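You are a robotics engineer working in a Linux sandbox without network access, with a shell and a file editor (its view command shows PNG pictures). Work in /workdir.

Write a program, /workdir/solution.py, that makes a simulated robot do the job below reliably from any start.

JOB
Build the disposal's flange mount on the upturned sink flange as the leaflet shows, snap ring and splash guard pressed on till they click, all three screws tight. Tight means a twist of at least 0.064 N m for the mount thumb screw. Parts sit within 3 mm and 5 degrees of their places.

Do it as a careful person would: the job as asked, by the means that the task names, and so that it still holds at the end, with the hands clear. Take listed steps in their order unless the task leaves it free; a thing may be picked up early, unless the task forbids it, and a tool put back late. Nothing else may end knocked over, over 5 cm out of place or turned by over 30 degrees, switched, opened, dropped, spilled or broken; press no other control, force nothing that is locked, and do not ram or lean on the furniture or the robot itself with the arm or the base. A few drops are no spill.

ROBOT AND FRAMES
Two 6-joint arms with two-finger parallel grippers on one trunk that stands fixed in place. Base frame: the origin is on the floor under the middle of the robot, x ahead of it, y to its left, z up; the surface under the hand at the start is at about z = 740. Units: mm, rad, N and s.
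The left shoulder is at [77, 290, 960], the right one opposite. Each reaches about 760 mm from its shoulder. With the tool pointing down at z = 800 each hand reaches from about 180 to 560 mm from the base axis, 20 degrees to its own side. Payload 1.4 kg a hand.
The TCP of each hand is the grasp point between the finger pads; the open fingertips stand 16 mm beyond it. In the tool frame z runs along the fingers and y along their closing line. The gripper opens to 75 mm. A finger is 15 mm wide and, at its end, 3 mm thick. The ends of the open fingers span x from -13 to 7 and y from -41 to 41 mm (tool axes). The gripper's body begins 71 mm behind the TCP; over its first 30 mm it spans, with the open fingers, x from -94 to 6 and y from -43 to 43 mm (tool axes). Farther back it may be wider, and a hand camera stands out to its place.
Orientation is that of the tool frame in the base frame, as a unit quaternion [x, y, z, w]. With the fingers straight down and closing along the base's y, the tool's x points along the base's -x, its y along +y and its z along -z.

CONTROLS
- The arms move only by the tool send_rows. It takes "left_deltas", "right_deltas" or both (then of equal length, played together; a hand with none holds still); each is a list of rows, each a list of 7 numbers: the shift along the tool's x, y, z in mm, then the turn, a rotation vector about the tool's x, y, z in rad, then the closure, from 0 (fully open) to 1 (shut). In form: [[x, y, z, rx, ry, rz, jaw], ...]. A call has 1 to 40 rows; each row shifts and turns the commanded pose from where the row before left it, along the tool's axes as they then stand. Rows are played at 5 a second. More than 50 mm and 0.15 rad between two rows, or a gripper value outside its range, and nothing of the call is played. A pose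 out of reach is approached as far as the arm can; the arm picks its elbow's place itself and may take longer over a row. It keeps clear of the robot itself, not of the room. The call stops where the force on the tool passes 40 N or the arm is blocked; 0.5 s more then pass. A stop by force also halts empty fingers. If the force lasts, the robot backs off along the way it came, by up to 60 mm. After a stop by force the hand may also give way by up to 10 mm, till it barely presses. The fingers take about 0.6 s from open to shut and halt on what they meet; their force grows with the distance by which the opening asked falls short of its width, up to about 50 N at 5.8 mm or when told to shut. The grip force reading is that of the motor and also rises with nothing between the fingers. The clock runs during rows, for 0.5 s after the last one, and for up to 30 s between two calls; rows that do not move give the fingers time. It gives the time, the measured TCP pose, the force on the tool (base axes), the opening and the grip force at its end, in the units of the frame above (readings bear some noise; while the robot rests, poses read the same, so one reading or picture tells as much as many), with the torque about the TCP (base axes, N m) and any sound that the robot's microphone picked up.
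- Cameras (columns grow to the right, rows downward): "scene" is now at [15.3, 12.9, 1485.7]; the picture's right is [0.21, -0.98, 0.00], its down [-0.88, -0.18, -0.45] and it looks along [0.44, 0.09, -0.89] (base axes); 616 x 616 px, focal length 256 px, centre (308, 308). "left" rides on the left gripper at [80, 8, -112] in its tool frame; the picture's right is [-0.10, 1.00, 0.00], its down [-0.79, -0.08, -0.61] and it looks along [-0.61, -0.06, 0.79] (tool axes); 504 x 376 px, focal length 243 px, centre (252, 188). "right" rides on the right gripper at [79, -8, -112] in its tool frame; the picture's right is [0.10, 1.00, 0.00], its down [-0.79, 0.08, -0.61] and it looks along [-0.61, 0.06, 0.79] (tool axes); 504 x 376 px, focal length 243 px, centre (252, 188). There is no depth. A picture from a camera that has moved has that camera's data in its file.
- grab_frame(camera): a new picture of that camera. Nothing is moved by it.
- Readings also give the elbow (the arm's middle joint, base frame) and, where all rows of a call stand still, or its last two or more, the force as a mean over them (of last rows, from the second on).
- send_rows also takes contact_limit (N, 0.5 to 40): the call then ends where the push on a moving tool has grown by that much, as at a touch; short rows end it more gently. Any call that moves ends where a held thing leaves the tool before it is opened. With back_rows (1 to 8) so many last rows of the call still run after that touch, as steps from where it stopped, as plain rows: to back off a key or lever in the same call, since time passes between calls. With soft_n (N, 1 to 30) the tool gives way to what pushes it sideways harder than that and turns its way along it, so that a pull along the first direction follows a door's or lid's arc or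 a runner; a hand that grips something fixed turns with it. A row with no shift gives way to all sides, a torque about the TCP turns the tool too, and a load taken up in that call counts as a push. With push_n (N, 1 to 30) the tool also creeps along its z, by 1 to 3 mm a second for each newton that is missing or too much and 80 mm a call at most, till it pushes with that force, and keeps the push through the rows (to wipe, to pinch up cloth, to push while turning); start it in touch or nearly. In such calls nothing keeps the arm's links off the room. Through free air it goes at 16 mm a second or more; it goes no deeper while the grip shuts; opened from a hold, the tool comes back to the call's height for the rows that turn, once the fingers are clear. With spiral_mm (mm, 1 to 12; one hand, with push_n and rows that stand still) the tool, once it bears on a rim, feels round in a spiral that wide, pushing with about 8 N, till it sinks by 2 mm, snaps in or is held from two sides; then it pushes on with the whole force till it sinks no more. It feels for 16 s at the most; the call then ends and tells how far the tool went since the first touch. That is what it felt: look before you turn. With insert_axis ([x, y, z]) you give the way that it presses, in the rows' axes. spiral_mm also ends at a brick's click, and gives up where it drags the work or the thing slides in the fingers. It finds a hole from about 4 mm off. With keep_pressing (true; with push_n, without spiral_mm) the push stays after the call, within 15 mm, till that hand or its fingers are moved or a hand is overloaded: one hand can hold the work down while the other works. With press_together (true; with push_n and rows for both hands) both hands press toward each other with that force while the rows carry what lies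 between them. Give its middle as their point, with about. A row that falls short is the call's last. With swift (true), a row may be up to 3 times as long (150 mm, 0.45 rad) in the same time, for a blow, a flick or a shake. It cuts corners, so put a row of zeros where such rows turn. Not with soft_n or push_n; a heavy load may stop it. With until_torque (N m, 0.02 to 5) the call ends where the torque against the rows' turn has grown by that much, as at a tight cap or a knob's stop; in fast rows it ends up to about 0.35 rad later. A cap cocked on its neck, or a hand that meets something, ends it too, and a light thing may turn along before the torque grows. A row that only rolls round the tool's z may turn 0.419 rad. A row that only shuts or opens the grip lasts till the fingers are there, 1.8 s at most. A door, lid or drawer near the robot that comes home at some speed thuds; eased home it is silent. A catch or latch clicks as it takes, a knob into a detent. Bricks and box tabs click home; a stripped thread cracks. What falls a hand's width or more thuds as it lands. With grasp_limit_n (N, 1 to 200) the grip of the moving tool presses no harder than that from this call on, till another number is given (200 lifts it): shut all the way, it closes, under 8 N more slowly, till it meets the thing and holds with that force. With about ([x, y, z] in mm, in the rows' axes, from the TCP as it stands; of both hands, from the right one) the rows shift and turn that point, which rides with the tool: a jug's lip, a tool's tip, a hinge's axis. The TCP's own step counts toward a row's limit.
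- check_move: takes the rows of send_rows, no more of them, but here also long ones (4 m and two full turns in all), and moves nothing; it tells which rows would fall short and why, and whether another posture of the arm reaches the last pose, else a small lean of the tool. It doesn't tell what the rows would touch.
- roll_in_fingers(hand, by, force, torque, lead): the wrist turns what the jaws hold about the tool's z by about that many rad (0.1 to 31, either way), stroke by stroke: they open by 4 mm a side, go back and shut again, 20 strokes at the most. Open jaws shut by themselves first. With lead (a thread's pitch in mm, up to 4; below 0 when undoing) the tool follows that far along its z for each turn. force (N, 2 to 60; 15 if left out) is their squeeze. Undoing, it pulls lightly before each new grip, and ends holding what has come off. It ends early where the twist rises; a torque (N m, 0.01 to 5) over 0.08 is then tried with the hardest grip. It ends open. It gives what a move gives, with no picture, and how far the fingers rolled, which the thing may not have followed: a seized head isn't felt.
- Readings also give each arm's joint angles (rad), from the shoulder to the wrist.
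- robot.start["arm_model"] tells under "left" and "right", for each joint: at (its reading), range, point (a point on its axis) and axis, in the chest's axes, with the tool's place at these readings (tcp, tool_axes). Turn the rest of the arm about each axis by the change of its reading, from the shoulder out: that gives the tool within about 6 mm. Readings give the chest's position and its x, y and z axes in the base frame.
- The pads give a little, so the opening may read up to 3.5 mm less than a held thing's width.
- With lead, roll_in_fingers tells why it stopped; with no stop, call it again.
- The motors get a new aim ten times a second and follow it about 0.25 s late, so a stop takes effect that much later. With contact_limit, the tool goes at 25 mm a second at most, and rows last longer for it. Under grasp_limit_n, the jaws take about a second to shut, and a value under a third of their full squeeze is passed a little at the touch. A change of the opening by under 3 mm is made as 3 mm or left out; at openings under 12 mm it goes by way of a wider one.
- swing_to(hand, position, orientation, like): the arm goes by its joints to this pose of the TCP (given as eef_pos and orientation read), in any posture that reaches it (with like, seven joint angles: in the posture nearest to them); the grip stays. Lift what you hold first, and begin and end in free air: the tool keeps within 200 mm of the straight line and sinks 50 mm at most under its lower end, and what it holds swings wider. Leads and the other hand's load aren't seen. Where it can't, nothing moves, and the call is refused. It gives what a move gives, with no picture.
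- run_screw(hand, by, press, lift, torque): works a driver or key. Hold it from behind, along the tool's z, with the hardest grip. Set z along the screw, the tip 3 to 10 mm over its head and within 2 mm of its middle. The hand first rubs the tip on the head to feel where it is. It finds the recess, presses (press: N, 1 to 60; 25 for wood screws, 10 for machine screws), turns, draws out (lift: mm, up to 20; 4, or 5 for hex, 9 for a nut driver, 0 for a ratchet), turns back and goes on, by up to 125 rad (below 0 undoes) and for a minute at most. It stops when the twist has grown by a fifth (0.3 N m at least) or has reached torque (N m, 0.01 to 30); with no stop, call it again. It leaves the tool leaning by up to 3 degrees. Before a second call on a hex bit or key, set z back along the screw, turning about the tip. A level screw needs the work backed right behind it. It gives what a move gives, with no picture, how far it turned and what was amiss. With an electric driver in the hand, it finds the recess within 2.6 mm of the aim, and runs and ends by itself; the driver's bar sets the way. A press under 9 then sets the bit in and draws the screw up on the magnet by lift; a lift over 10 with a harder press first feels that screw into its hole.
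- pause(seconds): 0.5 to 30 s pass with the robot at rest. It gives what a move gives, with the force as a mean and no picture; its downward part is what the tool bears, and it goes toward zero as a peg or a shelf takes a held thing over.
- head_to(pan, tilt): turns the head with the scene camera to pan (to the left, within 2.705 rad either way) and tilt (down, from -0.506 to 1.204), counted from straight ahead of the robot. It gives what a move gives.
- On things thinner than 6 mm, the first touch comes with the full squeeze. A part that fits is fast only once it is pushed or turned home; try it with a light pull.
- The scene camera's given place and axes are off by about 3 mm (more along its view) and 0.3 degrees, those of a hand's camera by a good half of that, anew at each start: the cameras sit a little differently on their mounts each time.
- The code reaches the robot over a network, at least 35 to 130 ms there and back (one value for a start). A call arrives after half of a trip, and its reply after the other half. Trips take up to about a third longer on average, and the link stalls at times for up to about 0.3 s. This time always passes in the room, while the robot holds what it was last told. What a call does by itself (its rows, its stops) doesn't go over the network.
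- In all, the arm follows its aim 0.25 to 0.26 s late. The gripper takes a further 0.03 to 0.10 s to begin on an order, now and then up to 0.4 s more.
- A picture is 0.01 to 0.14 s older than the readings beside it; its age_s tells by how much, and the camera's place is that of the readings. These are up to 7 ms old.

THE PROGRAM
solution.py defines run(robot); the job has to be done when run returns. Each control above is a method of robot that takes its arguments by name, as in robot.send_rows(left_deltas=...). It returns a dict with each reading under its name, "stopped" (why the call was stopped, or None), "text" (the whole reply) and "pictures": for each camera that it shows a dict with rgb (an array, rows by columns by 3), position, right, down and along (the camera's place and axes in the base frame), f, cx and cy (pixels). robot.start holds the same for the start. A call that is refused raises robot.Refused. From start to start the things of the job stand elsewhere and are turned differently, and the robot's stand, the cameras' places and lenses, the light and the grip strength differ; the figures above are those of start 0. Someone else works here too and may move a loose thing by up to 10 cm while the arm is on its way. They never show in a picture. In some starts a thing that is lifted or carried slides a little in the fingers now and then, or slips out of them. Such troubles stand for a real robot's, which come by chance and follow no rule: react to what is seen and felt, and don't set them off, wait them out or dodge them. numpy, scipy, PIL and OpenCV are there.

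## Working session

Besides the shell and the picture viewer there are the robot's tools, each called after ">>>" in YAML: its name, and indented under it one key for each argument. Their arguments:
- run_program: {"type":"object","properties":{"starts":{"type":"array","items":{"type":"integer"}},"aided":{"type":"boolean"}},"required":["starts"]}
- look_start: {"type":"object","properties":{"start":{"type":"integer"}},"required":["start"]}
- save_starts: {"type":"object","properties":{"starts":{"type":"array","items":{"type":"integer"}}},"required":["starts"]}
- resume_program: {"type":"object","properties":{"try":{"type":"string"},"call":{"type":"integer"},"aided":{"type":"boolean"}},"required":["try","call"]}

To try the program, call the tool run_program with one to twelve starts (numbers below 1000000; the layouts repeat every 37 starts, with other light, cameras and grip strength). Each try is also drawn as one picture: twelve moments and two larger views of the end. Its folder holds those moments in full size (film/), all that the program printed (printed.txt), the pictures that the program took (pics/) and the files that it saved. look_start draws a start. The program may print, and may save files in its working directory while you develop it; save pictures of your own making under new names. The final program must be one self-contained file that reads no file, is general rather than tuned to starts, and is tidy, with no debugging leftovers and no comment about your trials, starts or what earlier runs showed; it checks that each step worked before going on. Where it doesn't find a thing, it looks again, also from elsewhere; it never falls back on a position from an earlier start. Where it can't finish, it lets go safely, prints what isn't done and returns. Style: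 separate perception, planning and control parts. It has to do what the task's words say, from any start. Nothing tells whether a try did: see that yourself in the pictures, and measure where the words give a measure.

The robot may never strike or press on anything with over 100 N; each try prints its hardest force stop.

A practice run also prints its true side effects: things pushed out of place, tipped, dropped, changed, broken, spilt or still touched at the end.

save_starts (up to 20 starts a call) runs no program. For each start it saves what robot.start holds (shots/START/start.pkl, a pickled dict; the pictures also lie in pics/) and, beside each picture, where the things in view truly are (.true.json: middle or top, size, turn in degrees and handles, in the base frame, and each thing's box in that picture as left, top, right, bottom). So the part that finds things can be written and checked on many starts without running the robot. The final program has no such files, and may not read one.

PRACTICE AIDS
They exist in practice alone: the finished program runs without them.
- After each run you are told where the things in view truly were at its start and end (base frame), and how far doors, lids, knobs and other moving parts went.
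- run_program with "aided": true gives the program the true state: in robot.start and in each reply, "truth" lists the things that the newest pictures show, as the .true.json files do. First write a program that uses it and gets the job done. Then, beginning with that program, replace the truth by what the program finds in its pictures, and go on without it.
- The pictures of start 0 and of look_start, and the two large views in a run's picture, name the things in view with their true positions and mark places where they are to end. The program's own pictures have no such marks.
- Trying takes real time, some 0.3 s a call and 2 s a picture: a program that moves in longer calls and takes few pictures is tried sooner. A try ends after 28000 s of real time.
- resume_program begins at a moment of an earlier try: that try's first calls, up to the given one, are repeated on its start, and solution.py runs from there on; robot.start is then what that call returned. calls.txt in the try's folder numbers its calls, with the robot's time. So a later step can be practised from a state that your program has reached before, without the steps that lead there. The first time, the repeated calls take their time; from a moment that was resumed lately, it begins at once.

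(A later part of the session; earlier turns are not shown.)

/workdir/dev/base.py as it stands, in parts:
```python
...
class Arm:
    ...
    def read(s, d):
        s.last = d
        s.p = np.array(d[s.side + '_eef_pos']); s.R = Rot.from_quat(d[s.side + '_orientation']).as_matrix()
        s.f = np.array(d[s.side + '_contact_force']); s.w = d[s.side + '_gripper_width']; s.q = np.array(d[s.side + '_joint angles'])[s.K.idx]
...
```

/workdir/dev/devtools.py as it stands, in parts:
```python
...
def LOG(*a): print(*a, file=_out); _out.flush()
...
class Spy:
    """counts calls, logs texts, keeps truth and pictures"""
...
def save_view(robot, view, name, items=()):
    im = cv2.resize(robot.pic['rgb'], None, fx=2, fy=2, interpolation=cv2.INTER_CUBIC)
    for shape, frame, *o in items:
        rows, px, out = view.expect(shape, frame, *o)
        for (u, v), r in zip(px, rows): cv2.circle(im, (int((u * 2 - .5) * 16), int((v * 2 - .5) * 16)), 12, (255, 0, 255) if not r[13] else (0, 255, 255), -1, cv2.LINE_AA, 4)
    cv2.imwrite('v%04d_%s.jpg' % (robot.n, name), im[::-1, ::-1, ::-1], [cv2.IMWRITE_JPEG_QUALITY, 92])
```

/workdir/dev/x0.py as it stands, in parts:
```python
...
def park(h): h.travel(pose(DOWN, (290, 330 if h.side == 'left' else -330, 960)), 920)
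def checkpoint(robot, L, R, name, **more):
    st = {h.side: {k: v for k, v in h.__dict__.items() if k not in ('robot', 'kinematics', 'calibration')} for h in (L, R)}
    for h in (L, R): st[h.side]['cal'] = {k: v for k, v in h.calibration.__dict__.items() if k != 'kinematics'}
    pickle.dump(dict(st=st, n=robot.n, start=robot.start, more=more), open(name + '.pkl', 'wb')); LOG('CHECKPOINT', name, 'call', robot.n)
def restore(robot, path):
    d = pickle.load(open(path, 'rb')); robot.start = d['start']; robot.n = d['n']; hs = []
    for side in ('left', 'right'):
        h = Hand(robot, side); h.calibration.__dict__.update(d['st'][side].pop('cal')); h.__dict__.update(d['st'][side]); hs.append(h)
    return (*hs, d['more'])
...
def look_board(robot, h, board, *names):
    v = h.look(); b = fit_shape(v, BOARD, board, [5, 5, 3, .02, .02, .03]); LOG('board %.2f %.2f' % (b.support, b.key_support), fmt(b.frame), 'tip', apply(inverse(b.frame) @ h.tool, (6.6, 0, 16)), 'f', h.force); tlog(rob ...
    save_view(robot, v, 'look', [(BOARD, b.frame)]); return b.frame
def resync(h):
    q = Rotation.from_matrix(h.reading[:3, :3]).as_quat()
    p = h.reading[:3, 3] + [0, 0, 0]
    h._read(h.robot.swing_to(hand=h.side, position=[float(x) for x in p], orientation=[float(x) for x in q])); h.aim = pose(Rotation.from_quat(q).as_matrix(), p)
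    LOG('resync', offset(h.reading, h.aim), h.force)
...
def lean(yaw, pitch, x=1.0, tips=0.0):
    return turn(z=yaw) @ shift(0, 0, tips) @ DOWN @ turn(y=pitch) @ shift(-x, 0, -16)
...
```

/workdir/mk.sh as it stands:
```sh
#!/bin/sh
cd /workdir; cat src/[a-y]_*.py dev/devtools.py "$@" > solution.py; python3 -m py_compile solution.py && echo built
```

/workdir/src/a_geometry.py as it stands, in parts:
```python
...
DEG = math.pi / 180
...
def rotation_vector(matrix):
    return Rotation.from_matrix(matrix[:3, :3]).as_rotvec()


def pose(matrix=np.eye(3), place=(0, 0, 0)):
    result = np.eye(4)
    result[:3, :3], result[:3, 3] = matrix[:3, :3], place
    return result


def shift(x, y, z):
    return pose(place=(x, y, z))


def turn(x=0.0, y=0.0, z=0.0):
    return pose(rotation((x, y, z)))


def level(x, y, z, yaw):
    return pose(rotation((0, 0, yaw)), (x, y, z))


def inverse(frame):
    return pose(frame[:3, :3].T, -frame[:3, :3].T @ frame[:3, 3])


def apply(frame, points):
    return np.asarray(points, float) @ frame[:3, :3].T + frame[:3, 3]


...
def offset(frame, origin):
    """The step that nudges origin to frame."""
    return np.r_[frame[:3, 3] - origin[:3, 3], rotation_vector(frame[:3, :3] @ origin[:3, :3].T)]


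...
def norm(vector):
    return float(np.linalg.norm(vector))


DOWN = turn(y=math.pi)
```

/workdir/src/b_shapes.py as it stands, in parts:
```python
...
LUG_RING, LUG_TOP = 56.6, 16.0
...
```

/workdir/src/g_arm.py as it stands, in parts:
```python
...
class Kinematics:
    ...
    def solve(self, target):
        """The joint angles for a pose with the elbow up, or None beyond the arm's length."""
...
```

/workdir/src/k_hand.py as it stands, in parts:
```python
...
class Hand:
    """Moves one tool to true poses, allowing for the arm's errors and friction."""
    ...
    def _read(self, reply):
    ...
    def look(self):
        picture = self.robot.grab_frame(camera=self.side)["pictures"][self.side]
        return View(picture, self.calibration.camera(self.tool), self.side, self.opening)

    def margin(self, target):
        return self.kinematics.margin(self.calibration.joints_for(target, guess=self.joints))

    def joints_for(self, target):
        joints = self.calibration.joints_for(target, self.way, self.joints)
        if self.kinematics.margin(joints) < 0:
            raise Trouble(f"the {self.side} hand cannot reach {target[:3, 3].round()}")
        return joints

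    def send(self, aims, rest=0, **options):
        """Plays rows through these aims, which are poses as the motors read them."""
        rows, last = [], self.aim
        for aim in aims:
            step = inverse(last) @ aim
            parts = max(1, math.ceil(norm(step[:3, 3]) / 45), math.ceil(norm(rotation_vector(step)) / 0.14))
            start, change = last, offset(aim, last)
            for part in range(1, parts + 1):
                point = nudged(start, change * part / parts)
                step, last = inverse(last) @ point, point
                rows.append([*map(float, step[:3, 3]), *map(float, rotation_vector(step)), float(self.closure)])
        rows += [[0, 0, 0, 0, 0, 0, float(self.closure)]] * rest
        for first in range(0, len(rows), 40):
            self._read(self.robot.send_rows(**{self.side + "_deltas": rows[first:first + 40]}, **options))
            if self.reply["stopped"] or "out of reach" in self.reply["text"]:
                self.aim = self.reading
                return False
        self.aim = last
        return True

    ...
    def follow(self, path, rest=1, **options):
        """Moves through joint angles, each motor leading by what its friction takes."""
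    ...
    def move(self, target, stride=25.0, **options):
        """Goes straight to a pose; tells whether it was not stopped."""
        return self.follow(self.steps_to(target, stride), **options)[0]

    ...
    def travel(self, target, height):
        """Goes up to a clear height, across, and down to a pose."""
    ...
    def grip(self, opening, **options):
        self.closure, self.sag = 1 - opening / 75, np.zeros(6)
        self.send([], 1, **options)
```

```bash
cd /workdir; r=$(ls -t runs | head -1); cat runs/$r/out.txt | cut -c1-420 | tail -82
```

```text
screw sup 0.72 board 0.68 rel [48.5 -30.5 46.7 | yaw 48.4 tilt -0.2,1.0] slid [-0.14 -1.87 -0.12  1.08 -0.24  0.05] f [0.6 0.8 0.3]
     truth [350.0, -26.0, 813.0] -121.0 0 [788.0, 838.0]
   [399 t=556 roll_in_fingers {'hand': 'right', 'by': 6.28, 'force': 10, 'lead': 1.0}] None ['fingers rolled: 6.283', 'strokes: 5']
[0.68 0.57 1.69 0.83 1.51 1.5 ] 30.7 [-0.06, -0.02, 0.0]
screw sup 0.43 board 0.74 rel [34.3 -38.3 34.7 | yaw 48.7 tilt 0.2,1.0] slid [ 1.15 -0.37  0.1  -0.32  0.84 -0.  ] f [ 0.6 -0.5 -1. ]
     truth [335.0, -17.0, 812.0] -157.0 0 [787.0, 837.0]
     truth upturned sink flange [368.0, 29.0, 777.0] -78.0 0 [740.0, 814.0]
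     truth mounting ring [374.0, 29.0, 788.0] -95.0 0 [780.0, 796.0]
[{'name': 'upturned sink flange', 'centre': [368.0, 29.0, 777.0], 'size': [200.0, 200.0, 74.0], 'yaw': -78.0, 'tilt': 0, 'foot_top_z': [740.0, 814.0]}, {'name': 'fiber gasket', 'centre': [362.0, 35.0, 782.0], 'size': [136.0, 120.0, 16.0], 'yaw': 132.0, 'tilt': 0, 'foot_top_z': [774.0, 790.0]}, {'name': 'backup ring', 'centre': [368.0, 29.0, 783.0], 'size': [137.0, 137.0, 13.0], 'yaw': -126.0, 'tilt': 0, 'foot_top_z':
   [401 t=635 roll_in_fingers {'hand': 'right', 'by': 6.28, 'force': 10, 'lead': 1.0}] None ['fingers rolled: 4.398', 'strokes: 4']
[ 0.84  0.7   1.43  0.92  1.52 -0.25] 75.0 [-0.08, 0.01, -0.01]
screw sup 0.57 board 0.64 rel [26.4 -36.6 38.3 | yaw 158.7 tilt 5.4,-4.7] slid [ 0.81 -0.49 -0.05 -0.69 -1.58  0.  ] f [-0.6 -0.3  0.3]
     truth [332.0, -15.0, 811.0] -79.0 0 [786.0, 836.0]
     truth upturned sink flange [368.0, 29.0, 777.0] -78.0 0 [740.0, 814.0]
     truth mounting ring [374.0, 28.0, 788.0] -98.0 0 [780.0, 796.0]
   [403 t=641 roll_in_fingers {'hand': 'right', 'by': 6.28, 'force': 10, 'lead': 1.0}] the jaws are shut, and hold nothing ['fingers rolled: 0.0', 'strokes: 0', 'stopped: the jaws are shut, and hold nothing']
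[ 0.84  0.7   1.43  0.91  1.51 -0.24] 0.2 [0.02, -0.05, 0.01]
screw sup 0.27 board 0.78 rel [21.4 -33.2 38.5 | yaw 158.2 tilt 4.4,-3.4] slid [ 1.64  0.25  0.02 -0.59  1.09  0.07] f [-0.1 -0.3  0.6]
     truth [331.0, -16.0, 811.0] -76.0 0 [786.0, 836.0]
     truth upturned sink flange [368.0, 29.0, 777.0] -78.0 0 [740.0, 814.0]
     truth mounting ring [373.0, 27.0, 788.0] -99.0 0 [780.0, 796.0]
   [405 t=644 roll_in_fingers {'hand': 'right', 'by': 6.28, 'force': 10, 'lead': 1.0}] the jaws are shut, and hold nothing ['fingers rolled: 0.0', 'strokes: 0', 'stopped: the jaws are shut, and hold nothing']
[ 0.84  0.7   1.43  0.91  1.51 -0.24] 0.2 [-0.01, -0.05, 0.02]
screw sup 0.40 board 0.78 rel [21.3 -33.0 38.4 | yaw 158.2 tilt 4.4,-3.9] slid [ 1.4   0.18  0.02 -0.26  0.72  0.04] f [-0.3  0.4 -0.1]
     truth [331.0, -16.0, 811.0] -76.0 0 [786.0, 836.0]
     truth upturned sink flange [368.0, 29.0, 777.0] -78.0 0 [740.0, 814.0]
     truth mounting ring [373.0, 27.0, 788.0] -99.0 0 [780.0, 796.0]
   [407 t=646 roll_in_fingers {'hand': 'right', 'by': 6.28, 'force': 10, 'lead': 1.0}] the jaws are shut, and hold nothing ['fingers rolled: 0.0', 'strokes: 0', 'stopped: the jaws are shut, and hold nothing']
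[ 0.84  0.7   1.43  0.91  1.51 -0.24] 0.2 [0.0, -0.05, 0.06]
screw sup 0.31 board 0.78 rel [21.3 -33.0 38.4 | yaw 158.2 tilt 4.0,-4.0] slid [1.31 0.19 0.04 0.09 1.01 0.02] f [-0.3 -0.7  0.2]
     truth [331.0, -16.0, 811.0] -76.0 0 [786.0, 836.0]
     truth upturned sink flange [368.0, 29.0, 777.0] -78.0 0 [740.0, 814.0]
     truth mounting ring [373.0, 27.0, 788.0] -99.0 0 [780.0, 796.0]
   [409 t=648 roll_in_fingers {'hand': 'right', 'by': 6.28, 'force': 10, 'lead': 1.0}] the jaws are shut, and hold nothing ['fingers rolled: 0.0', 'strokes: 0', 'stopped: the jaws are shut, and hold nothing']
[ 0.84  0.7   1.43  0.91  1.51 -0.25] 0.2 [0.04, -0.01, 0.03]
screw sup 0.31 board 0.78 rel [21.4 -32.6 38.4 | yaw 158.3 tilt 3.6,-4.1] slid [ 1.02 -0.19  0.07  0.45  1.23 -0.  ] f [-1.2 -0.6  0. ]
     truth [331.0, -16.0, 811.0] -76.0 0 [786.0, 836.0]
     truth upturned sink flange [368.0, 29.0, 777.0] -78.0 0 [740.0, 814.0]
     truth mounting ring [373.0, 27.0, 788.0] -99.0 0 [780.0, 796.0]
   [411 t=650 roll_in_fingers {'hand': 'right', 'by': 6.28, 'force': 10, 'lead': 1.0}] the jaws are shut, and hold nothing ['fingers rolled: 0.0', 'strokes: 0', 'stopped: the jaws are shut, and hold nothing']
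[ 0.84  0.7   1.43  0.91  1.51 -0.25] 0.2 [0.01, -0.02, 0.06]
screw sup 0.24 board 0.78 rel [21.1 -33.3 38.4 | yaw 158.2 tilt 4.3,-3.5] slid [ 1.27  0.57  0.05 -0.42  1.04  0.06] f [-1.  -1.4 -0.7]
     truth [331.0, -16.0, 811.0] -76.0 0 [786.0, 836.0]
     truth upturned sink flange [368.0, 29.0, 777.0] -78.0 0 [740.0, 814.0]
     truth mounting ring [373.0, 27.0, 788.0] -99.0 0 [780.0, 796.0]
   [413 t=652 roll_in_fingers {'hand': 'right', 'by': 6.28, 'force': 10, 'lead': 1.0}] the jaws are shut, and hold nothing ['fingers rolled: 0.0', 'strokes: 0', 'stopped: the jaws are shut, and hold nothing']
[ 0.84  0.7   1.43  0.91  1.51 -0.25] 0.2 [0.0, -0.04, -0.01]
screw sup 0.32 board 0.78 rel [20.9 -33.3 38.4 | yaw 158.2 tilt 4.6,-3.5] slid [ 1.17  0.7   0.06 -0.62  0.85  0.07] f [-0.1 -0.7  0.7]
     truth [331.0, -16.0, 811.0] -76.0 0 [786.0, 836.0]
     truth upturned sink flange [368.0, 29.0, 777.0] -78.0 0 [740.0, 814.0]
     truth mounting ring [373.0, 27.0, 788.0] -99.0 0 [780.0, 796.0]
   [415 t=654 roll_in_fingers {'hand': 'right', 'by': 6.28, 'force': 10, 'lead': 1.0}] the jaws are shut, and hold nothing ['fingers rolled: 0.0', 'strokes: 0', 'stopped: the jaws are shut, and hold nothing']
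[ 0.84  0.7   1.43  0.91  1.51 -0.24] 0.2 [0.0, 0.0, 0.01]
screw sup 0.32 board 0.79 rel [20.9 -33.3 38.4 | yaw 158.2 tilt 4.8,-3.6] slid [ 1.2   0.69  0.04 -0.75  0.64  0.07] f [-1.5 -0.4 -1.1]
     truth [331.0, -16.0, 811.0] -76.0 0 [786.0, 836.0]
     truth upturned sink flange [368.0, 29.0, 777.0] -78.0 0 [740.0, 814.0]
     truth mounting ring [373.0, 27.0, 788.0] -99.0 0 [780.0, 796.0]
   [417 t=656 roll_in_fingers {'hand': 'right', 'by': 6.28, 'force': 10, 'lead': 1.0}] the jaws are shut, and hold nothing ['fingers rolled: 0.0', 'strokes: 0', 'stopped: the jaws are shut, and hold nothing']
[ 0.84  0.7   1.43  0.91  1.51 -0.24] 0.2 [0.01, 0.01, 0.01]
screw sup 0.34 board 0.78 rel [20.6 -33.1 38.4 | yaw 158.2 tilt 5.2,-3.7] slid [ 0.86  0.8   0.04 -0.84  0.29  0.07] f [-0.4 -1.1 -0.2]
     truth [331.0, -16.0, 811.0] -76.0 0 [786.0, 836.0]
     truth upturned sink flange [368.0, 29.0, 777.0] -78.0 0 [740.0, 814.0]
     truth mounting ring [373.0, 27.0, 788.0] -99.0 0 [780.0, 796.0]
   [419 t=659 roll_in_fingers {'hand': 'right', 'by': 6.28, 'force': 10, 'lead': 1.0}] the jaws are shut, and hold nothing ['fingers rolled: 0.0', 'strokes: 0', 'stopped: the jaws are shut, and hold nothing']
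[ 0.84  0.7   1.43  0.91  1.51 -0.24] 0.2 [0.0, -0.03, -0.01]
screw sup 0.32 board 0.79 rel [20.6 -33.1 38.4 | yaw 158.2 tilt 4.3,-3.9] slid [ 0.86  0.78  0.05 -0.09  0.87  0.03] f [-0.6 -0.2 -0.1]
     truth [331.0, -16.0, 811.0] -76.0 0 [786.0, 836.0]
     truth upturned sink flange [368.0, 29.0, 777.0] -78.0 0 [740.0, 814.0]
     truth mounting ring [373.0, 27.0, 788.0] -99.0 0 [780.0, 796.0]
   [421 t=661 roll_in_fingers {'hand': 'right', 'by': 6.28, 'force': 10, 'lead': 1.0}] the jaws are shut, and hold nothing ['fingers rolled: 0.0', 'strokes: 0', 'stopped: the jaws are shut, and hold nothing']
[ 0.84  0.7   1.43  0.91  1.51 -0.24] 0.2 [0.01, 0.0, 0.03]
screw sup 0.31 board 0.79 rel [20.5 -33.1 38.4 | yaw 158.1 tilt 4.9,-3.3] slid [ 0.79  0.97  0.05 -0.92  0.8   0.09] f [-0.1 -1.9  0.2]
     truth [331.0, -16.0, 811.0] -76.0 0 [786.0, 836.0]
     truth upturned sink flange [368.0, 29.0, 777.0] -78.0 0 [740.0, 814.0]
     truth mounting ring [373.0, 27.0, 788.0] -99.0 0 [780.0, 796.0]
```

```bash
cd /workdir; cat > dev/x9.py <<'E'
def run(robot):
    robot = Spy(robot); L, R, m = restore(robot, '/workdir/runs/024_start7/in.pkl'); h = R
    board, rel, ring, y = (m[k] for k in ('board', 'rel', 'ring', 'y'))
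    at = lambda z: board @ ring @ turn(z=330 * DEG) @ shift(LUG_RING, 0, z) @ turn(z=y) @ inverse(rel)
    h.move(at(46.5)); h.grip(30); h.move(shift(0, 0, 40) @ h.tool); park(R)
    h = L; board = L.calibration.places['upturned sink flange']; h.grip(32)
    tipz = 47.5; pitch = 0
    def G(yaw, z): return pose(place=apply(board @ ring @ turn(z=330 * DEG), (LUG_RING, 0, z + 42.5))) @ lean(yaw, pitch)
    ys = np.arange(-250, 250, 8) * DEG; heading = math.atan2(*(G(0, 0)[:2, 3] - h.kinematics.base[:2])[::-1])
    ys = heading + np.arange(-112, 113, 8) * DEG; ys = [y for y in ys if h.margin(G(y, 50)) > .08][::-1]; LOG(np.array(ys) / DEG)
    h.travel(G(ys[0], 80), 880); board = look_board(robot, h, board); h.move(G(ys[0], tipz), 5); board = look_board(robot, h, board)
    checkpoint(robot, L, R, 'turn', board=board, ring=ring)
    for k in range(18):
        h.grip(0, grasp_limit_n=10); o = h.opening
        for part in (ys[:15], ys[15:]):
            path = []
            for y in part: tipz = max(41, tipz - 8 / 360); path.append(h.joints_for(G(y, tipz)))
            h.follow(path, rest=2); q = h.kinematics.solve(h.aim)
            LOG(k, 'open', o, h.opening, 'err', offset(h.tool, G(y, tipz))[:3], 'f', h.force, 'tq', h.reply['left_wrist_torque'], 'dq', (q - h.joints) * 1000)
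        h.grip(32); h.follow([h.joints_for(G(y, tipz)) for y in ys[::-1]])
        v = h.look(); LOG('    ', [(t['centre'], t['yaw'], t['tilt']) for t in robot.truth if t['name'] in ('mount thumb screw', 'mounting ring', 'upturned sink flange') and abs(t['centre'][1]) < 100], 'err', offset(h.tool, G(ys[0], tipz))[:3])
        if k % 6 == 0: save_view(robot, v, 'turn')
    checkpoint(robot, L, R, 'tight', board=board, ring=ring)
E
./mk.sh dev/x0.py dev/x9.py
```

```text
built
```

>>> resume_program:
  try: "024_start7"
  call: 395
  aided: true

```text
start 7: the program ran to its end; ended at 888 s after 119 calls; force stops 0; side effects: none; picture: runs/026_start7/film.png
truly, at the start (base frame, mm): upturned sink flange middle [368.0, 29.0, 777.0], turned -78.0 degrees; fiber gasket middle [227.0, 335.0, 760.0], turned 81.0 degrees; backup ring middle [439.0, 296.0, 750.0], turned -92.0 degrees; mounting ring middle [462.0, -207.0, 752.0], turned -89.0 degrees; snap ring middle [329.0, -178.0, 756.0], turned 177.0 degrees; mount thumb screw middle [252.0, -327.0, 773.0], turned -89.0 degrees; mount thumb screw middle [302.0, -326.0, 773.0], turned -89.0 degrees; mount thumb screw middle [352.0, -324.0, 773.0], turned -89.0 degrees; splash guard middle [416.0, -321.0, 754.0], turned -89.0 degrees; backup ring tray middle [364.0, 298.0, 746.0], turned -92.0 degrees; mounting ring tray middle [375.0, -249.0, 751.0], turned -89.0 degrees
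truly, at the end (base frame, mm): upturned sink flange middle [367.0, 28.0, 777.0], turned -78.0 degrees; fiber gasket middle [362.0, 35.0, 782.0], turned 131.0 degrees; backup ring middle [368.0, 29.0, 783.0], turned -134.0 degrees; mounting ring middle [373.0, 26.0, 788.0], turned -116.0 degrees; snap ring middle [367.0, 28.0, 803.0], turned -91.0 degrees; mount thumb screw middle [252.0, -327.0, 773.0], turned -89.0 degrees; mount thumb screw middle [302.0, -326.0, 773.0], turned -89.0 degrees; mount thumb screw middle [320.0, -3.0, 810.0], turned -172.0 degrees; splash guard middle [454.0, -236.0, 754.0], turned -89.0 degrees; mounting ring tray middle [375.0, -249.0, 751.0], turned -89.0 degrees; backup ring tray middle [364.0, 298.0, 746.0], turned -92.0 degrees; flange mount leaflet middle [753.0, -206.0, 873.0], turned -101.0 degrees
```

```bash
cd /workdir; r=$(ls -t runs | head -1); cat runs/$r/out.txt | cut -c1-200 | tail -82
```

```text
[  64.22   56.22   48.22   40.22   32.22   24.22   16.22    8.22    0.22   -7.78  -15.78  -23.78  -31.78  -39.78  -47.78  -55.78  -63.78  -71.78  -79.78  -87.78  -95.78 -103.78 -111.78 -119.78
 -127.78 -135.78 -143.78 -151.78 -159.78]
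board 0.87 0.71 [372.1 28.1 739.6 | yaw -77.0 tilt -0.0,-0.2] tip [ 54.44 -30.37 115.6 ] f [-0.1 -0.8 -0.3]
board 0.86 0.51 [372.0 28.1 739.3 | yaw -77.0 tilt -0.3,-0.0] tip [ 52.36 -32.04  79.9 ] f [-0.5  0.5  1. ]
CHECKPOINT turn call 406
0 open 19.1 19.1 err [ -0.26   0.48 -12.87] f [-0.8  1.1 -0.4] tq [0.01, -0.07, 0.02] dq [  5.01 -12.57 -18.9   26.94   6.96 -18.22]
0 open 19.1 19.1 err [ -2.25  -1.11 -13.12] f [ 0.3 -0.7 -0.6] tq [-0.08, 0.02, 0.07] dq [ -4.78 -38.97   3.67  16.26   7.21 -21.7 ]
     [([368.0, 29.0, 777.0], -78.0, 0), ([375.0, 30.0, 788.0], -80.0, 0), ([349.0, -24.0, 812.0], 14.0, 0)] err [  2.21   2.62 -14.67]
1 open 18.8 18.8 err [ -1.26  -1.08 -14.68] f [-2.2  2.7  0.4] tq [0.01, -0.05, 0.05] dq [  4.16 -15.09 -22.96  34.73  -0.72 -18.26]
1 open 18.8 18.8 err [ -4.52  -1.16 -14.3 ] f [ 1.3 -2.7 -0.2] tq [0.08, 0.03, 0.03] dq [ -5.69 -35.14  -6.43  22.51  14.54 -20.58]
     [([368.0, 29.0, 777.0], -78.0, 0), ([375.0, 30.0, 788.0], -81.0, 0), ([348.0, -24.0, 812.0], 152.0, 0)] err [  1.31   3.05 -15.17]
2 open 19.1 19.1 err [  0.42  -0.05 -14.69] f [-1.7  1.4 -0.3] tq [0.07, -0.04, 0.03] dq [  5.42 -17.58 -18.37  32.28   4.56 -20.72]
2 open 19.1 19.2 err [ -4.51  -1.37 -14.79] f [-0.4 -2.   0.7] tq [0.0, -0.02, 0.03] dq [ -6.31 -42.01   3.5   13.22  15.28 -21.08]
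     [([368.0, 29.0, 777.0], -78.0, 0), ([375.0, 30.0, 788.0], -81.0, 0), ([348.0, -24.0, 811.0], -71.0, 0)] err [  2.9    2.95 -14.51]
3 open 18.7 18.7 err [  0.91  -0.69 -14.65] f [-1.2  1.2 -0.1] tq [0.03, -0.07, 0.01] dq [  7.93 -14.6  -22.85  39.5   12.86 -16.44]
3 open 18.7 18.7 err [ -4.88  -1.35 -14.77] f [-0.3 -2.2 -0.1] tq [0.0, -0.01, 0.04] dq [ -4.82 -42.64   5.65   8.86  20.54 -15.2 ]
     [([368.0, 29.0, 777.0], -78.0, 0), ([375.0, 30.0, 788.0], -81.0, 0), ([348.0, -24.0, 810.0], 65.0, 0)] err [  2.89   3.28 -14.18]
4 open 19.1 19.1 err [  1.8   -0.88 -14.59] f [-2.2  1.9 -0.2] tq [0.04, -0.05, 0.01] dq [  7.65 -15.75 -20.03  40.     7.61 -21.25]
4 open 19.1 19.1 err [ -4.2   -1.93 -14.63] f [ 0.7 -1.6  0.6] tq [-0.01, 0.04, 0.03] dq [ -4.72 -43.81   8.03  10.36  19.71 -17.47]
     [([368.0, 29.0, 777.0], -78.0, 0), ([375.0, 30.0, 788.0], -80.0, 0), ([349.0, -25.0, 810.0], -157.0, 0)] err [ 18.16  14.82 -14.44]
5 open 0.0 0.0 err [  8.51  -0.24 -11.32] f [0.7 1.3 0.9] tq [0.0, -0.01, 0.01] dq [ 14.82 -14.6   -6.62  40.87 -17.36  -9.85]
5 open 0.0 0.0 err [  4.1   -7.53 -13.82] f [ 1.1 -2.7  0.4] tq [0.06, -0.03, 0.01] dq [  1.66 -40.52   2.58  56.08  -0.35  -9.73]
     [([368.0, 29.0, 777.0], -78.0, 0), ([373.0, 26.0, 788.0], -106.0, 0), ([326.0, -12.0, 810.0], -167.0, 0)] err [  8.93   5.46 -13.15]
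6 open 0.0 0.0 err [  2.3    0.59 -11.42] f [-1.3  2.2 -0.1] tq [-0.02, -0.03, 0.03] dq [ 12.09 -15.81  -8.22  22.93   0.23  -7.73]
6 open 0.0 0.0 err [  1.62   2.1  -16.8 ] f [ 1.6 -0.8 -0.2] tq [0.01, -0.01, -0.01] dq [  6.23 -43.78  -4.37  29.67   3.68 -10.7 ]
     [([368.0, 29.0, 777.0], -78.0, 0), ([374.0, 27.0, 788.0], -111.0, 0), ([324.0, -6.0, 810.0], -169.0, 0)] err [ 17.63  14.86 -15.48]
7 open 29.8 0.0 err [  4.17   1.14 -11.93] f [1.3 1.  0. ] tq [0.01, 0.01, 0.01] dq [ 14.44 -14.95 -11.08  29.61  -3.97  -7.32]
7 open 29.8 0.0 err [  1.84   2.22 -17.48] f [ 1.2 -0.8 -1.3] tq [0.01, -0.01, 0.03] dq [  7.93 -47.39  -0.39  25.58   6.25  -4.65]
     [([368.0, 29.0, 777.0], -78.0, 0), ([374.0, 27.0, 788.0], -111.0, 0), ([323.0, -6.0, 810.0], -169.0, 0)] err [ 17.52  14.97 -16.05]
8 open 29.9 0.0 err [  5.7   11.38 -12.71] f [1.1 1.7 1. ] tq [-0.01, 0.02, 0.05] dq [ 24.88 -21.57  -7.98   2.1  -25.75  -8.25]
8 open 29.9 0.0 err [  1.77   2.82 -18.09] f [-0.2 -0.8 -0.4] tq [0.02, -0.01, 0.02] dq [ 10.2  -48.3   -0.65  25.82  -3.47 -10.54]
     [([368.0, 28.0, 777.0], -78.0, 0), ([374.0, 27.0, 788.0], -112.0, 0), ([323.0, -6.0, 810.0], -169.0, 0)] err [ 17.42  14.76 -15.82]
9 open 29.8 0.0 err [  5.65   1.58 -11.62] f [-1.3  1.7  0.1] tq [0.01, 0.0, 0.02] dq [ 17.28 -16.14  -7.37  28.87  -4.78  -7.17]
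9 open 29.8 0.0 err [  2.53   2.75 -18.09] f [ 1.  -0.7 -1.1] tq [0.02, 0.03, 0.01] dq [  9.45 -51.03   3.19  23.9    5.37  -9.36]
     [([367.0, 28.0, 777.0], -78.0, 0), ([374.0, 27.0, 788.0], -112.0, 0), ([323.0, -6.0, 810.0], -169.0, 0)] err [ 17.09  14.78 -17.35]
   [468 t=741 send_rows {}] None ['heard: pop']
10 open 33.5 9.4 err [  4.94  14.28 -13.86] f [-0.3  1.1  1.3] tq [0.02, -0.01, 0.27] dq [ 30.12 -26.9   -5.54  -9.01 -27.9  -35.25]
   [469 t=744 send_rows {}] stopped in row 8 (left hand): the held thing left the tool; the commanded pose is now the measured one ['stopped in row 8 (left hand): the held thing left the tool; the com
10 open 33.5 0.0 err [  5.71  15.56 -11.24] f [ 0.2  0.1 -0.9] tq [0.03, 0.0, 0.01] dq [0. 0. 0. 0. 0. 0.]
     [([367.0, 28.0, 777.0], -78.0, 0), ([373.0, 27.0, 788.0], -113.0, 0), ([321.0, -5.0, 810.0], -171.0, 0)] err [ 0.68 -0.13 -4.2 ]
11 open 0.0 0.0 err [ 0.67 -2.89  0.76] f [1.  1.  0.6] tq [-0.04, 0.02, 0.0] dq [ 2.24  8.43 -1.46  8.66  9.11 -7.17]
11 open 0.0 0.0 err [-1.6  -2.19 -4.65] f [ 0.6 -1.6  0.2] tq [0.01, -0.01, 0.01] dq [ -3.09 -19.84   6.81   5.35  10.79  -8.02]
     [([367.0, 28.0, 777.0], -78.0, 0), ([373.0, 27.0, 788.0], -114.0, 0), ([321.0, -4.0, 810.0], -171.0, 0)] err [ 1.68 -0.65 -3.79]
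12 open 0.0 0.0 err [ 1.77 -2.37  0.56] f [-1.7  1.1 -0.5] tq [-0.01, 0.03, -0.01] dq [ 5.08  3.91  5.75  4.06  9.93 -6.12]
12 open 0.0 0.0 err [-0.3  -2.79 -4.68] f [ 2.3 -2.2  0.2] tq [0.03, 0.0, 0.01] dq [ -1.88 -26.45  18.02  -1.03   9.88  -8.75]
     [([367.0, 28.0, 777.0], -78.0, 0), ([373.0, 26.0, 788.0], -115.0, 0), ([321.0, -4.0, 810.0], -171.0, 0)] err [ 1.78 -0.14 -3.87]
13 open 0.0 0.0 err [ 1.67 -2.67  0.65] f [-2.2  2.3 -0.8] tq [-0.02, 0.0, -0.04] dq [ 4.74  4.1   5.9   4.43 11.77 -2.01]
13 open 0.0 0.0 err [-1.08 -1.38 -5.45] f [ 0.9 -0.7 -0.3] tq [0.0, 0.04, 0.03] dq [ -0.66 -22.03   7.42   4.15  11.66  -5.54]
     [([367.0, 28.0, 777.0], -78.0, 0), ([373.0, 26.0, 788.0], -115.0, 0), ([321.0, -3.0, 810.0], -171.0, 0)] err [ 2.47 -0.03 -3.98]
14 open 0.0 0.0 err [ 3.06 -2.54 -0.24] f [-2.3  1.9  0. ] tq [-0.01, -0.03, 0.01] dq [ 6.06 -0.75 11.39  4.12  7.31 -6.97]
14 open 0.0 0.0 err [ 0.29 -1.93 -5.65] f [ 1.1 -1.4 -0.8] tq [-0.02, -0.01, -0.01] dq [  1.6  -21.37   5.24  11.79  12.6   -1.09]
     [([367.0, 28.0, 777.0], -78.0, 0), ([373.0, 26.0, 788.0], -115.0, 0), ([320.0, -3.0, 810.0], -172.0, 0)] err [ 2.87  0.7  -5.16]
15 open 0.0 0.0 err [ 3.26 -2.32 -0.64] f [-0.3  1.5 -0.4] tq [-0.03, 0.01, 0.0] dq [ 7.92  1.09  6.58  8.61 11.   -5.15]
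15 open 0.0 0.0 err [ 0.5  -2.24 -5.56] f [ 0.7 -3.   0.5] tq [0.01, 0.01, 0.02] dq [  1.19 -24.18  10.41   7.67  11.68  -1.47]
     [([367.0, 28.0, 777.0], -78.0, 0), ([373.0, 26.0, 788.0], -116.0, 0), ([320.0, -3.0, 810.0], -172.0, 0)] err [ 3.27  1.   -4.49]
16 open 0.0 0.0 err [ 3.46 -2.62 -0.34] f [0.6 0.6 0.1] tq [0.01, 0.0, 0.0] dq [ 7.23 -0.72 11.15  5.75 11.    0.46]
16 open 0.0 0.0 err [ 1.5  -1.46 -4.95] f [ 1.  -0.8  0.5] tq [0.03, 0.05, 0.0] dq [  3.73 -25.43  15.04   2.5   10.78  -3.17]
     [([367.0, 28.0, 777.0], -78.0, 0), ([373.0, 26.0, 788.0], -116.0, 0), ([320.0, -3.0, 810.0], -172.0, 0)] err [ 3.56  0.71 -5.38]
17 open 0.0 0.0 err [ 3.55 -1.62 -0.41] f [-0.9  2.1  0. ] tq [0.02, -0.03, -0.01] dq [ 8.28  4.29  1.71 11.28  8.36 -2.98]
17 open 0.0 0.0 err [ 1.7  -1.73 -5.45] f [ 1.3 -3.3  0.2] tq [0.02, 0.03, 0.01] dq [  4.17 -25.26  12.67   6.38  11.68   1.52]
     [([367.0, 28.0, 777.0], -78.0, 0), ([373.0, 26.0, 788.0], -116.0, 0), ([320.0, -3.0, 810.0], -172.0, 0)] err [ 4.75  0.02 -5.39]
CHECKPOINT tight call 514
```

```bash
cd /workdir; grep -B1 -A1 swing_to runs/019_start7/calls.txt; python3 - <<'E'
s=open('dev/x9.py').read()
s=s.replace("    h = L; board","    resync(L); h = L; board").replace("range(18)","range(15)").replace("np.arange(-112, 113, 8)","np.arange(-104, 105, 8)")
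s=s.replace("for part in (ys[:15], ys[15:]):","for part in (ys[:14], ys[14:]):")
s=s.replace("h.grip(32); h.follow([h.joints_for(G(y, tipz)) for y in ys[::-1]])","h.grip(34); h.follow([h.joints_for(G(y, tipz)) for y in ys[::-2]], swift=True)")
open('dev/x9.py','w').write(s)
s=open('src/k_hand.py').read()
s=s.replace("""            parts = max(1, math.ceil(norm(step[:3, 3]) / 45), math.ceil(norm(rotation_vector(step)) / 0.14))""","""            parts = math.ceil(max(1e-6, norm(step[:3, 3]) / 45, norm(rotation_vector(step)) / 0.148) / pace)""")
s=s.replace("""        rows, last = [], self.aim
""","""        rows, last, pace = [], self.aim, 2.5 if options.get("swift") else 1
""")
open('src/k_hand.py','w').write(s)
E
./mk.sh dev/x0.py dev/x9.py
```

```text
316 426.2 s grab_frame
317 427.1 s swing_to
318 427.1 s grab_frame
built
```

>>> resume_program:
  try: "024_start7"
  call: 395
  aided: true

```text
start 7: the program ran to its end; ended at 751 s after 102 calls; force stops 0; side effects: none; picture: runs/027_start7/film.png
truly, at the start (base frame, mm): upturned sink flange middle [368.0, 29.0, 777.0], turned -78.0 degrees; fiber gasket middle [227.0, 335.0, 760.0], turned 81.0 degrees; backup ring middle [439.0, 296.0, 750.0], turned -92.0 degrees; mounting ring middle [462.0, -207.0, 752.0], turned -89.0 degrees; snap ring middle [329.0, -178.0, 756.0], turned 177.0 degrees; mount thumb screw middle [252.0, -327.0, 773.0], turned -89.0 degrees; mount thumb screw middle [302.0, -326.0, 773.0], turned -89.0 degrees; mount thumb screw middle [352.0, -324.0, 773.0], turned -89.0 degrees; splash guard middle [416.0, -321.0, 754.0], turned -89.0 degrees; backup ring tray middle [364.0, 298.0, 746.0], turned -92.0 degrees; mounting ring tray middle [375.0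, -249.0, 751.0], turned -89.0 degrees
truly, at the end (base frame, mm): upturned sink flange middle [368.0, 29.0, 777.0], turned -78.0 degrees; fiber gasket middle [362.0, 35.0, 782.0], turned 131.0 degrees; backup ring middle [368.0, 29.0, 783.0], turned -131.0 degrees; mounting ring middle [374.0, 27.0, 788.0], turned -115.0 degrees; snap ring middle [368.0, 28.0, 804.0], turned -86.0 degrees; mount thumb screw middle [252.0, -327.0, 773.0], turned -89.0 degrees; mount thumb screw middle [302.0, -326.0, 773.0], turned -89.0 degrees; mount thumb screw middle [321.0, -3.0, 807.0], turned -156.0 degrees; splash guard middle [454.0, -236.0, 754.0], turned -89.0 degrees; mounting ring tray middle [375.0, -249.0, 751.0], turned -89.0 degrees; backup ring tray middle [364.0, 298.0, 746.0], turned -92.0 degrees; flange mount leaflet middle [753.0, -206.0, 873.0], turned -101.0 degrees
```

```bash
cd /workdir; r=$(ls -t runs | head -1); cat runs/$r/out.txt | cut -c1-180 | tail -82
```

```text
resync [-1.3 -0.1 -0.6  0.   0.   0. ] [-1.7  0.1 -0.2]
[  56.22   48.22   40.22   32.22   24.22   16.22    8.22    0.22   -7.78  -15.78  -23.78  -31.78  -39.78  -47.78  -55.78  -63.78  -71.78  -79.78  -87.78  -95.78 -103.78 -111.78 -11
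 -135.78 -143.78 -151.78]
board 0.86 0.81 [372.4 27.2 739.7 | yaw -77.1 tilt 0.1,0.1] tip [ 52.5  -33.6  123.83] f [-1.2  0.9 -0.9]
board 0.83 0.74 [372.3 27.7 739.4 | yaw -77.0 tilt 0.0,0.1] tip [ 52.68 -33.86  89.23] f [0.6 0.6 0.2]
CHECKPOINT turn call 407
0 open 19.0 19.0 err [-0.41  0.19 -3.52] f [ 1.2 -0.6 -0.9] tq [0.04, -0.05, -0.01] dq [  3.38   5.26 -13.1   11.36   5.54 -10.27]
0 open 19.0 19.0 err [-1.46 -1.34 -2.98] f [ 0.8 -1.   1.2] tq [-0.03, -0.04, 0.05] dq [  0.73 -23.53  20.63 -13.38  -3.57 -11.9 ]
     [([368.0, 29.0, 777.0], -78.0, 0), ([375.0, 30.0, 788.0], -80.0, 0), ([349.0, -25.0, 812.0], 32.0, 0)] err [-3.59 -1.94 -2.83]
1 open 19.2 19.1 err [-1.38  1.77 -2.86] f [-2.6  1.6  0.1] tq [0.02, 0.01, 0.04] dq [-0.71  0.15 -4.91 -3.84  8.68 -9.37]
1 open 19.2 18.8 err [-0.52 -0.09 -3.08] f [ 1.4 -1.3 -0.2] tq [-0.07, -0.05, 0.02] dq [  0.04 -21.4   14.54  -8.52  -0.18 -10.72]
     [([368.0, 29.0, 777.0], -78.0, 0), ([375.0, 30.0, 788.0], -80.0, 0), ([348.0, -25.0, 812.0], -172.0, 0)] err [-3.19 -1.31 -3.43]
2 open 19.0 18.8 err [-1.97  2.5  -3.78] f [-3.   2.9  0.7] tq [0.0, -0.06, 0.05] dq [  0.71   0.69 -10.15  -2.04  12.1   -9.68]
2 open 19.0 18.8 err [-0.11 -0.15 -3.68] f [ 1.  -1.5  0. ] tq [-0.08, -0.04, 0.03] dq [  1.73 -21.95  13.38  -5.8    2.43  -7.08]
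     [([368.0, 29.0, 777.0], -78.0, 0), ([375.0, 30.0, 788.0], -80.0, 0), ([349.0, -25.0, 811.0], -19.0, 0)] err [-3.89 -1.9  -4.37]
3 open 18.8 18.8 err [-1.96  2.2  -4.3 ] f [-1.8  3.   0.3] tq [-0.06, 0.0, 0.04] dq [ -0.62  -5.33  -1.62  -7.89   9.23 -11.81]
3 open 18.8 19.0 err [-0.33 -0.02 -4.06] f [-0.4 -1.6 -0.5] tq [-0.01, 0.0, 0.03] dq [  0.4  -18.38   5.06   2.35  -0.48  -6.52]
     [([368.0, 29.0, 777.0], -78.0, 0), ([374.0, 29.0, 788.0], -80.0, 0), ([348.0, -25.0, 811.0], 133.0, 0)] err [-3.6  -2.18 -4.25]
4 open 18.8 18.8 err [-2.77  2.41 -4.98] f [-1.7  2.5  0.2] tq [0.01, -0.05, 0.05] dq [ -2.47  -0.73 -12.67  -0.32   6.65 -13.7 ]
4 open 18.8 18.8 err [-0.72 -0.23 -4.88] f [ 1.1 -1.6 -0.5] tq [-0.06, -0.09, -0.01] dq [ -1.55 -24.63  12.13  -3.93  -2.78 -10.36]
     [([368.0, 29.0, 777.0], -78.0, 0), ([374.0, 29.0, 788.0], -81.0, 0), ([348.0, -25.0, 810.0], -76.0, 0)] err [-4.2  -2.16 -4.84]
5 open 19.0 19.0 err [-1.87  2.35 -4.79] f [-1.5  0.9  0. ] tq [0.01, -0.04, 0.03] dq [  0.24  -2.13  -9.06  -1.02  10.29 -12.8 ]
5 open 19.0 19.0 err [-0.91 -0.2  -4.59] f [ 1.9 -1.   0.2] tq [0.0, 0.05, 0.03] dq [  0.13 -21.53   8.9   -1.69   2.44  -8.68]
     [([368.0, 29.0, 777.0], -78.0, 0), ([375.0, 29.0, 788.0], -81.0, 0), ([348.0, -25.0, 809.0], 75.0, 0)] err [-4.11 -2.64 -4.96]
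6 open 19.1 19.1 err [-2.66  2.84 -5.02] f [-2.4  2.1 -0.6] tq [-0.02, 0.0, 0.02] dq [ -0.28  -5.74  -4.43  -8.34  10.81 -11.37]
6 open 19.1 19.1 err [-0.14 -0.07 -4.88] f [ 1.7 -0.5 -0.4] tq [-0.01, -0.02, 0.04] dq [  0.29 -22.79   9.14   0.91  -1.25 -12.44]
     [([368.0, 29.0, 777.0], -78.0, 0), ([374.0, 29.0, 788.0], -81.0, 0), ([348.0, -26.0, 809.0], -134.0, 0)] err [-4.91 -2.63 -5.56]
7 open 18.7 18.8 err [-2.57  2.06 -5.5 ] f [-1.3  2.1 -0.1] tq [0.0, -0.05, 0.06] dq [ -2.49  -3.38  -9.79  -0.54   6.69 -15.55]
7 open 18.7 18.8 err [-1.13 -0.18 -5.59] f [ 2.1 -1.9  0.7] tq [-0.05, -0.05, 0.06] dq [ -2.28 -24.91   9.67  -1.15  -2.77 -13.04]
     [([368.0, 29.0, 777.0], -78.0, 0), ([375.0, 29.0, 788.0], -81.0, 0), ([348.0, -25.0, 808.0], 16.0, 0)] err [-4.31 -3.02 -5.27]
8 open 18.8 18.8 err [-3.46  2.45 -6.13] f [-1.1  1.2  0.5] tq [0.0, 0.03, 0.05] dq [ -4.18  -8.46  -4.16  -8.21   5.41 -12.67]
8 open 18.8 18.8 err [-0.74  0.16 -5.96] f [ 1.6 -0.4  0.1] tq [0.0, -0.04, 0.02] dq [ -2.18 -21.87   2.19   6.62  -5.7   -9.09]
     [([368.0, 29.0, 777.0], -78.0, 0), ([374.0, 29.0, 788.0], -81.0, 0), ([347.0, -25.0, 808.0], 166.0, 0)] err [-5.61 -2.81 -5.25]
9 open 19.1 19.1 err [-2.08  2.09 -5.48] f [-1.8  2.4  0.4] tq [-0.01, 0.03, 0.04] dq [ -2.14  -2.76 -10.55   1.4    5.84 -13.41]
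9 open 19.1 19.0 err [-1.12 -0.34 -5.7 ] f [ 2.4 -0.3 -0.2] tq [-0.11, -0.01, 0.02] dq [ -1.53 -24.83   9.5    0.02  -0.16 -14.23]
     [([368.0, 29.0, 777.0], -78.0, 0), ([374.0, 29.0, 788.0], -81.0, 0), ([347.0, -25.0, 807.0], -44.0, 0)] err [-5.12 -2.79 -6.27]
10 open 18.8 18.8 err [-6.42  2.45 -6.51] f [-2.5  2.8  0.6] tq [0.01, 0.04, 0.04] dq [ -5.46 -10.27  -4.18 -15.63  14.   -18.08]
   [470 t=686 send_rows {}] stopped in row 14 (left hand): the held thing left the tool; the commanded pose is now the measured one ['stopped in row 14 (left hand): the held thing 
10 open 18.8 0.8 err [-13.33  -6.05  -8.03] f [-2.9 -0.4  0.6] tq [-0.02, 0.03, 0.01] dq [0. 0. 0. 0. 0. 0.]
     [([368.0, 29.0, 777.0], -78.0, 0), ([375.0, 30.0, 788.0], -82.0, 0), ([347.0, -24.0, 807.0], -122.0, 0)] err [-2.61 -0.7  -2.81]
   [475 t=697 send_rows {}] stopped in row 16 (left hand): the held thing left the tool; the commanded pose is now the measured one ['stopped in row 16 (left hand): the held thing 
11 open 19.0 0.0 err [2.45 0.98 2.44] f [-0.1  0.6  0.4] tq [0.01, -0.01, 0.02] dq [0. 0. 0. 0. 0. 0.]
11 open 19.0 0.0 err [ 0.84 -0.51 -2.86] f [ 1.2 -1.9 -0.3] tq [0.0, -0.01, 0.03] dq [  2.11 -15.76   5.46   5.63  -0.    -6.83]
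     [([368.0, 29.0, 777.0], -78.0, 0), ([373.0, 26.0, 788.0], -107.0, 0), ([325.0, -11.0, 807.0], -147.0, 0)] err [ 3.8   5.38 -1.67]
12 open 0.0 0.0 err [2.75 2.08 1.48] f [-2.5  2.4  0.5] tq [-0.01, 0.0, 0.01] dq [  3.04  15.86 -13.27   8.9   -0.05  -4.16]
12 open 0.0 0.0 err [-1.96 -0.48 -4.27] f [ 1.9 -1.9  0.6] tq [0.05, -0.03, -0.01] dq [  0.99 -21.03  10.91  -6.25  -3.57  -7.75]
     [([368.0, 29.0, 777.0], -78.0, 0), ([373.0, 26.0, 788.0], -112.0, 0), ([322.0, -6.0, 807.0], -153.0, 0)] err [-3.23 -1.29 -4.3 ]
13 open 0.0 0.0 err [1.28 0.97 1.39] f [-0.8  1.3  0.8] tq [-0.01, -0.04, 0.05] dq [ 3.91 13.41 -9.51  5.   -1.88 -7.71]
13 open 0.0 0.0 err [-1.91  1.14 -4.68] f [ 1.4 -1.1 -1.1] tq [-0.02, 0.0, 0.02] dq [  0.15 -20.36   6.58  -4.92   1.16 -14.9 ]
     [([368.0, 29.0, 777.0], -78.0, 0), ([374.0, 27.0, 788.0], -115.0, 0), ([321.0, -3.0, 807.0], -155.0, 0)] err [-3.81 -1.51 -3.44]
14 open 0.0 0.0 err [2.57 2.48 1.04] f [-1.9  1.2 -0.1] tq [0.01, -0.03, 0.01] dq [ 4.68 10.68 -6.36  1.69  2.32 -8.73]
14 open 0.0 0.0 err [-2.55 -0.27 -5.07] f [ 0.8 -1.7 -0.5] tq [0.03, 0.02, 0.03] dq [  0.86 -20.75   7.37  -3.76  -1.73  -7.86]
     [([368.0, 29.0, 777.0], -78.0, 0), ([374.0, 27.0, 788.0], -115.0, 0), ([321.0, -3.0, 807.0], -156.0, 0)] err [-3.62 -1.81 -3.43]
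CHECKPOINT tight call 497
```

```bash
cd /workdir; ls runs/027_start7 | grep -v '^v0' | head; cat > dev/x10.py <<'E'
def run(robot):
    robot = Spy(robot); h = Hand(robot, 'left'); R = Hand(robot, 'right'); park(R)
    G = lambda y: level(380, 100, 850, y * DEG) @ DOWN
    ys = np.arange(70, -131, -8)
    h.travel(G(ys[0]), 880); LOG('aim err', offset(h.reading, h.aim) * [1, 1, 1, 1e3, 1e3, 1e3])
    for mode in ('plain', 'swift', 'exact'):
        for k in range(4):
            if mode == 'exact':
                robot.send_rows(left_deltas=[[0, 0, 0, 0, 0, .4, 0]] * 8); h._read(robot.send_rows(left_deltas=[[0, 0, 0, 0, 0, -.4, 0]] * 8 + [[0] * 7]))
            else:
                h.follow([h.joints_for(G(y)) for y in ys[1:]])
                if mode == 'swift': h.follow([h.joints_for(G(y)) for y in ys[-2::-2]], swift=True)
                else: h.follow([h.joints_for(G(y)) for y in ys[-2::-1]])
            LOG(mode, k, robot.clock, offset(h.reading, h.aim) * [1, 1, 1, 1e3, 1e3, 1e3], (h.kinematics.solve(h.aim) - h.joints) * 1000)
    resync(h)
    for k in range(2):
        h.follow([h.joints_for(G(y)) for y in ys[1:]]); h.follow([h.joints_for(G(y)) for y in ys[-2::-1]])
        LOG('after', k, robot.clock, offset(h.reading, h.aim) * [1, 1, 1, 1e3, 1e3, 1e3], (h.kinematics.solve(h.aim) - h.joints) * 1000)
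E
./mk.sh dev/x0.py dev/x10.py
```

```text
calls.txt
film
film.png
out.txt
pics
printed.txt
solution.py
tight.pkl
turn.pkl
built
```

>>> run_program:
  starts: [7]
  aided: true

```text
start 7: the program ran to its end; ended at 138 s after 32 calls; force stops 0; side effects: none; picture: runs/028_start7/film.png
truly, at the start (base frame, mm): upturned sink flange middle [368.0, 29.0, 777.0], turned -78.0 degrees; fiber gasket middle [227.0, 335.0, 760.0], turned 81.0 degrees; backup ring middle [439.0, 296.0, 750.0], turned -92.0 degrees; mounting ring middle [462.0, -207.0, 752.0], turned -89.0 degrees; snap ring middle [329.0, -178.0, 756.0], turned 177.0 degrees; mount thumb screw middle [252.0, -327.0, 773.0], turned -89.0 degrees; mount thumb screw middle [302.0, -326.0, 773.0], turned -89.0 degrees; mount thumb screw middle [352.0, -324.0, 773.0], turned -89.0 degrees; splash guard middle [416.0, -321.0, 754.0], turned -89.0 degrees; backup ring tray middle [364.0, 298.0, 746.0], turned -92.0 degrees; mounting ring tray middle [375.0, -249.0, 751.0], turned -89.0 degrees
truly, at the end (base frame, mm): upturned sink flange middle [368.0, 29.0, 777.0], turned -78.0 degrees; fiber gasket middle [227.0, 335.0, 760.0], turned 81.0 degrees; backup ring middle [439.0, 296.0, 750.0], turned -92.0 degrees; mounting ring middle [462.0, -207.0, 752.0], turned -89.0 degrees; snap ring middle [329.0, -178.0, 756.0], turned 177.0 degrees; mount thumb screw middle [252.0, -327.0, 773.0], turned -89.0 degrees; mount thumb screw middle [302.0, -326.0, 773.0], turned -89.0 degrees; mount thumb screw middle [352.0, -324.0, 773.0], turned -89.0 degrees; splash guard middle [416.0, -321.0, 754.0], turned -89.0 degrees; backup ring tray middle [364.0, 298.0, 746.0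], turned -92.0 degrees; mounting ring tray middle [375.0, -249.0, 751.0], turned -89.0 degrees; blue work t-shirt middle [777.0, 149.0, 780.0], its own corners (two of the hem, then the upper outer ends) [[660.0, 159.0, 742.0], [788.0, 167.0, 742.0], [676.0, 45.0, 742.0], [704.0, 219.0, 741.0]], the middle of its top edge [911.0, 125.0, 745.0], 13% lying open
```

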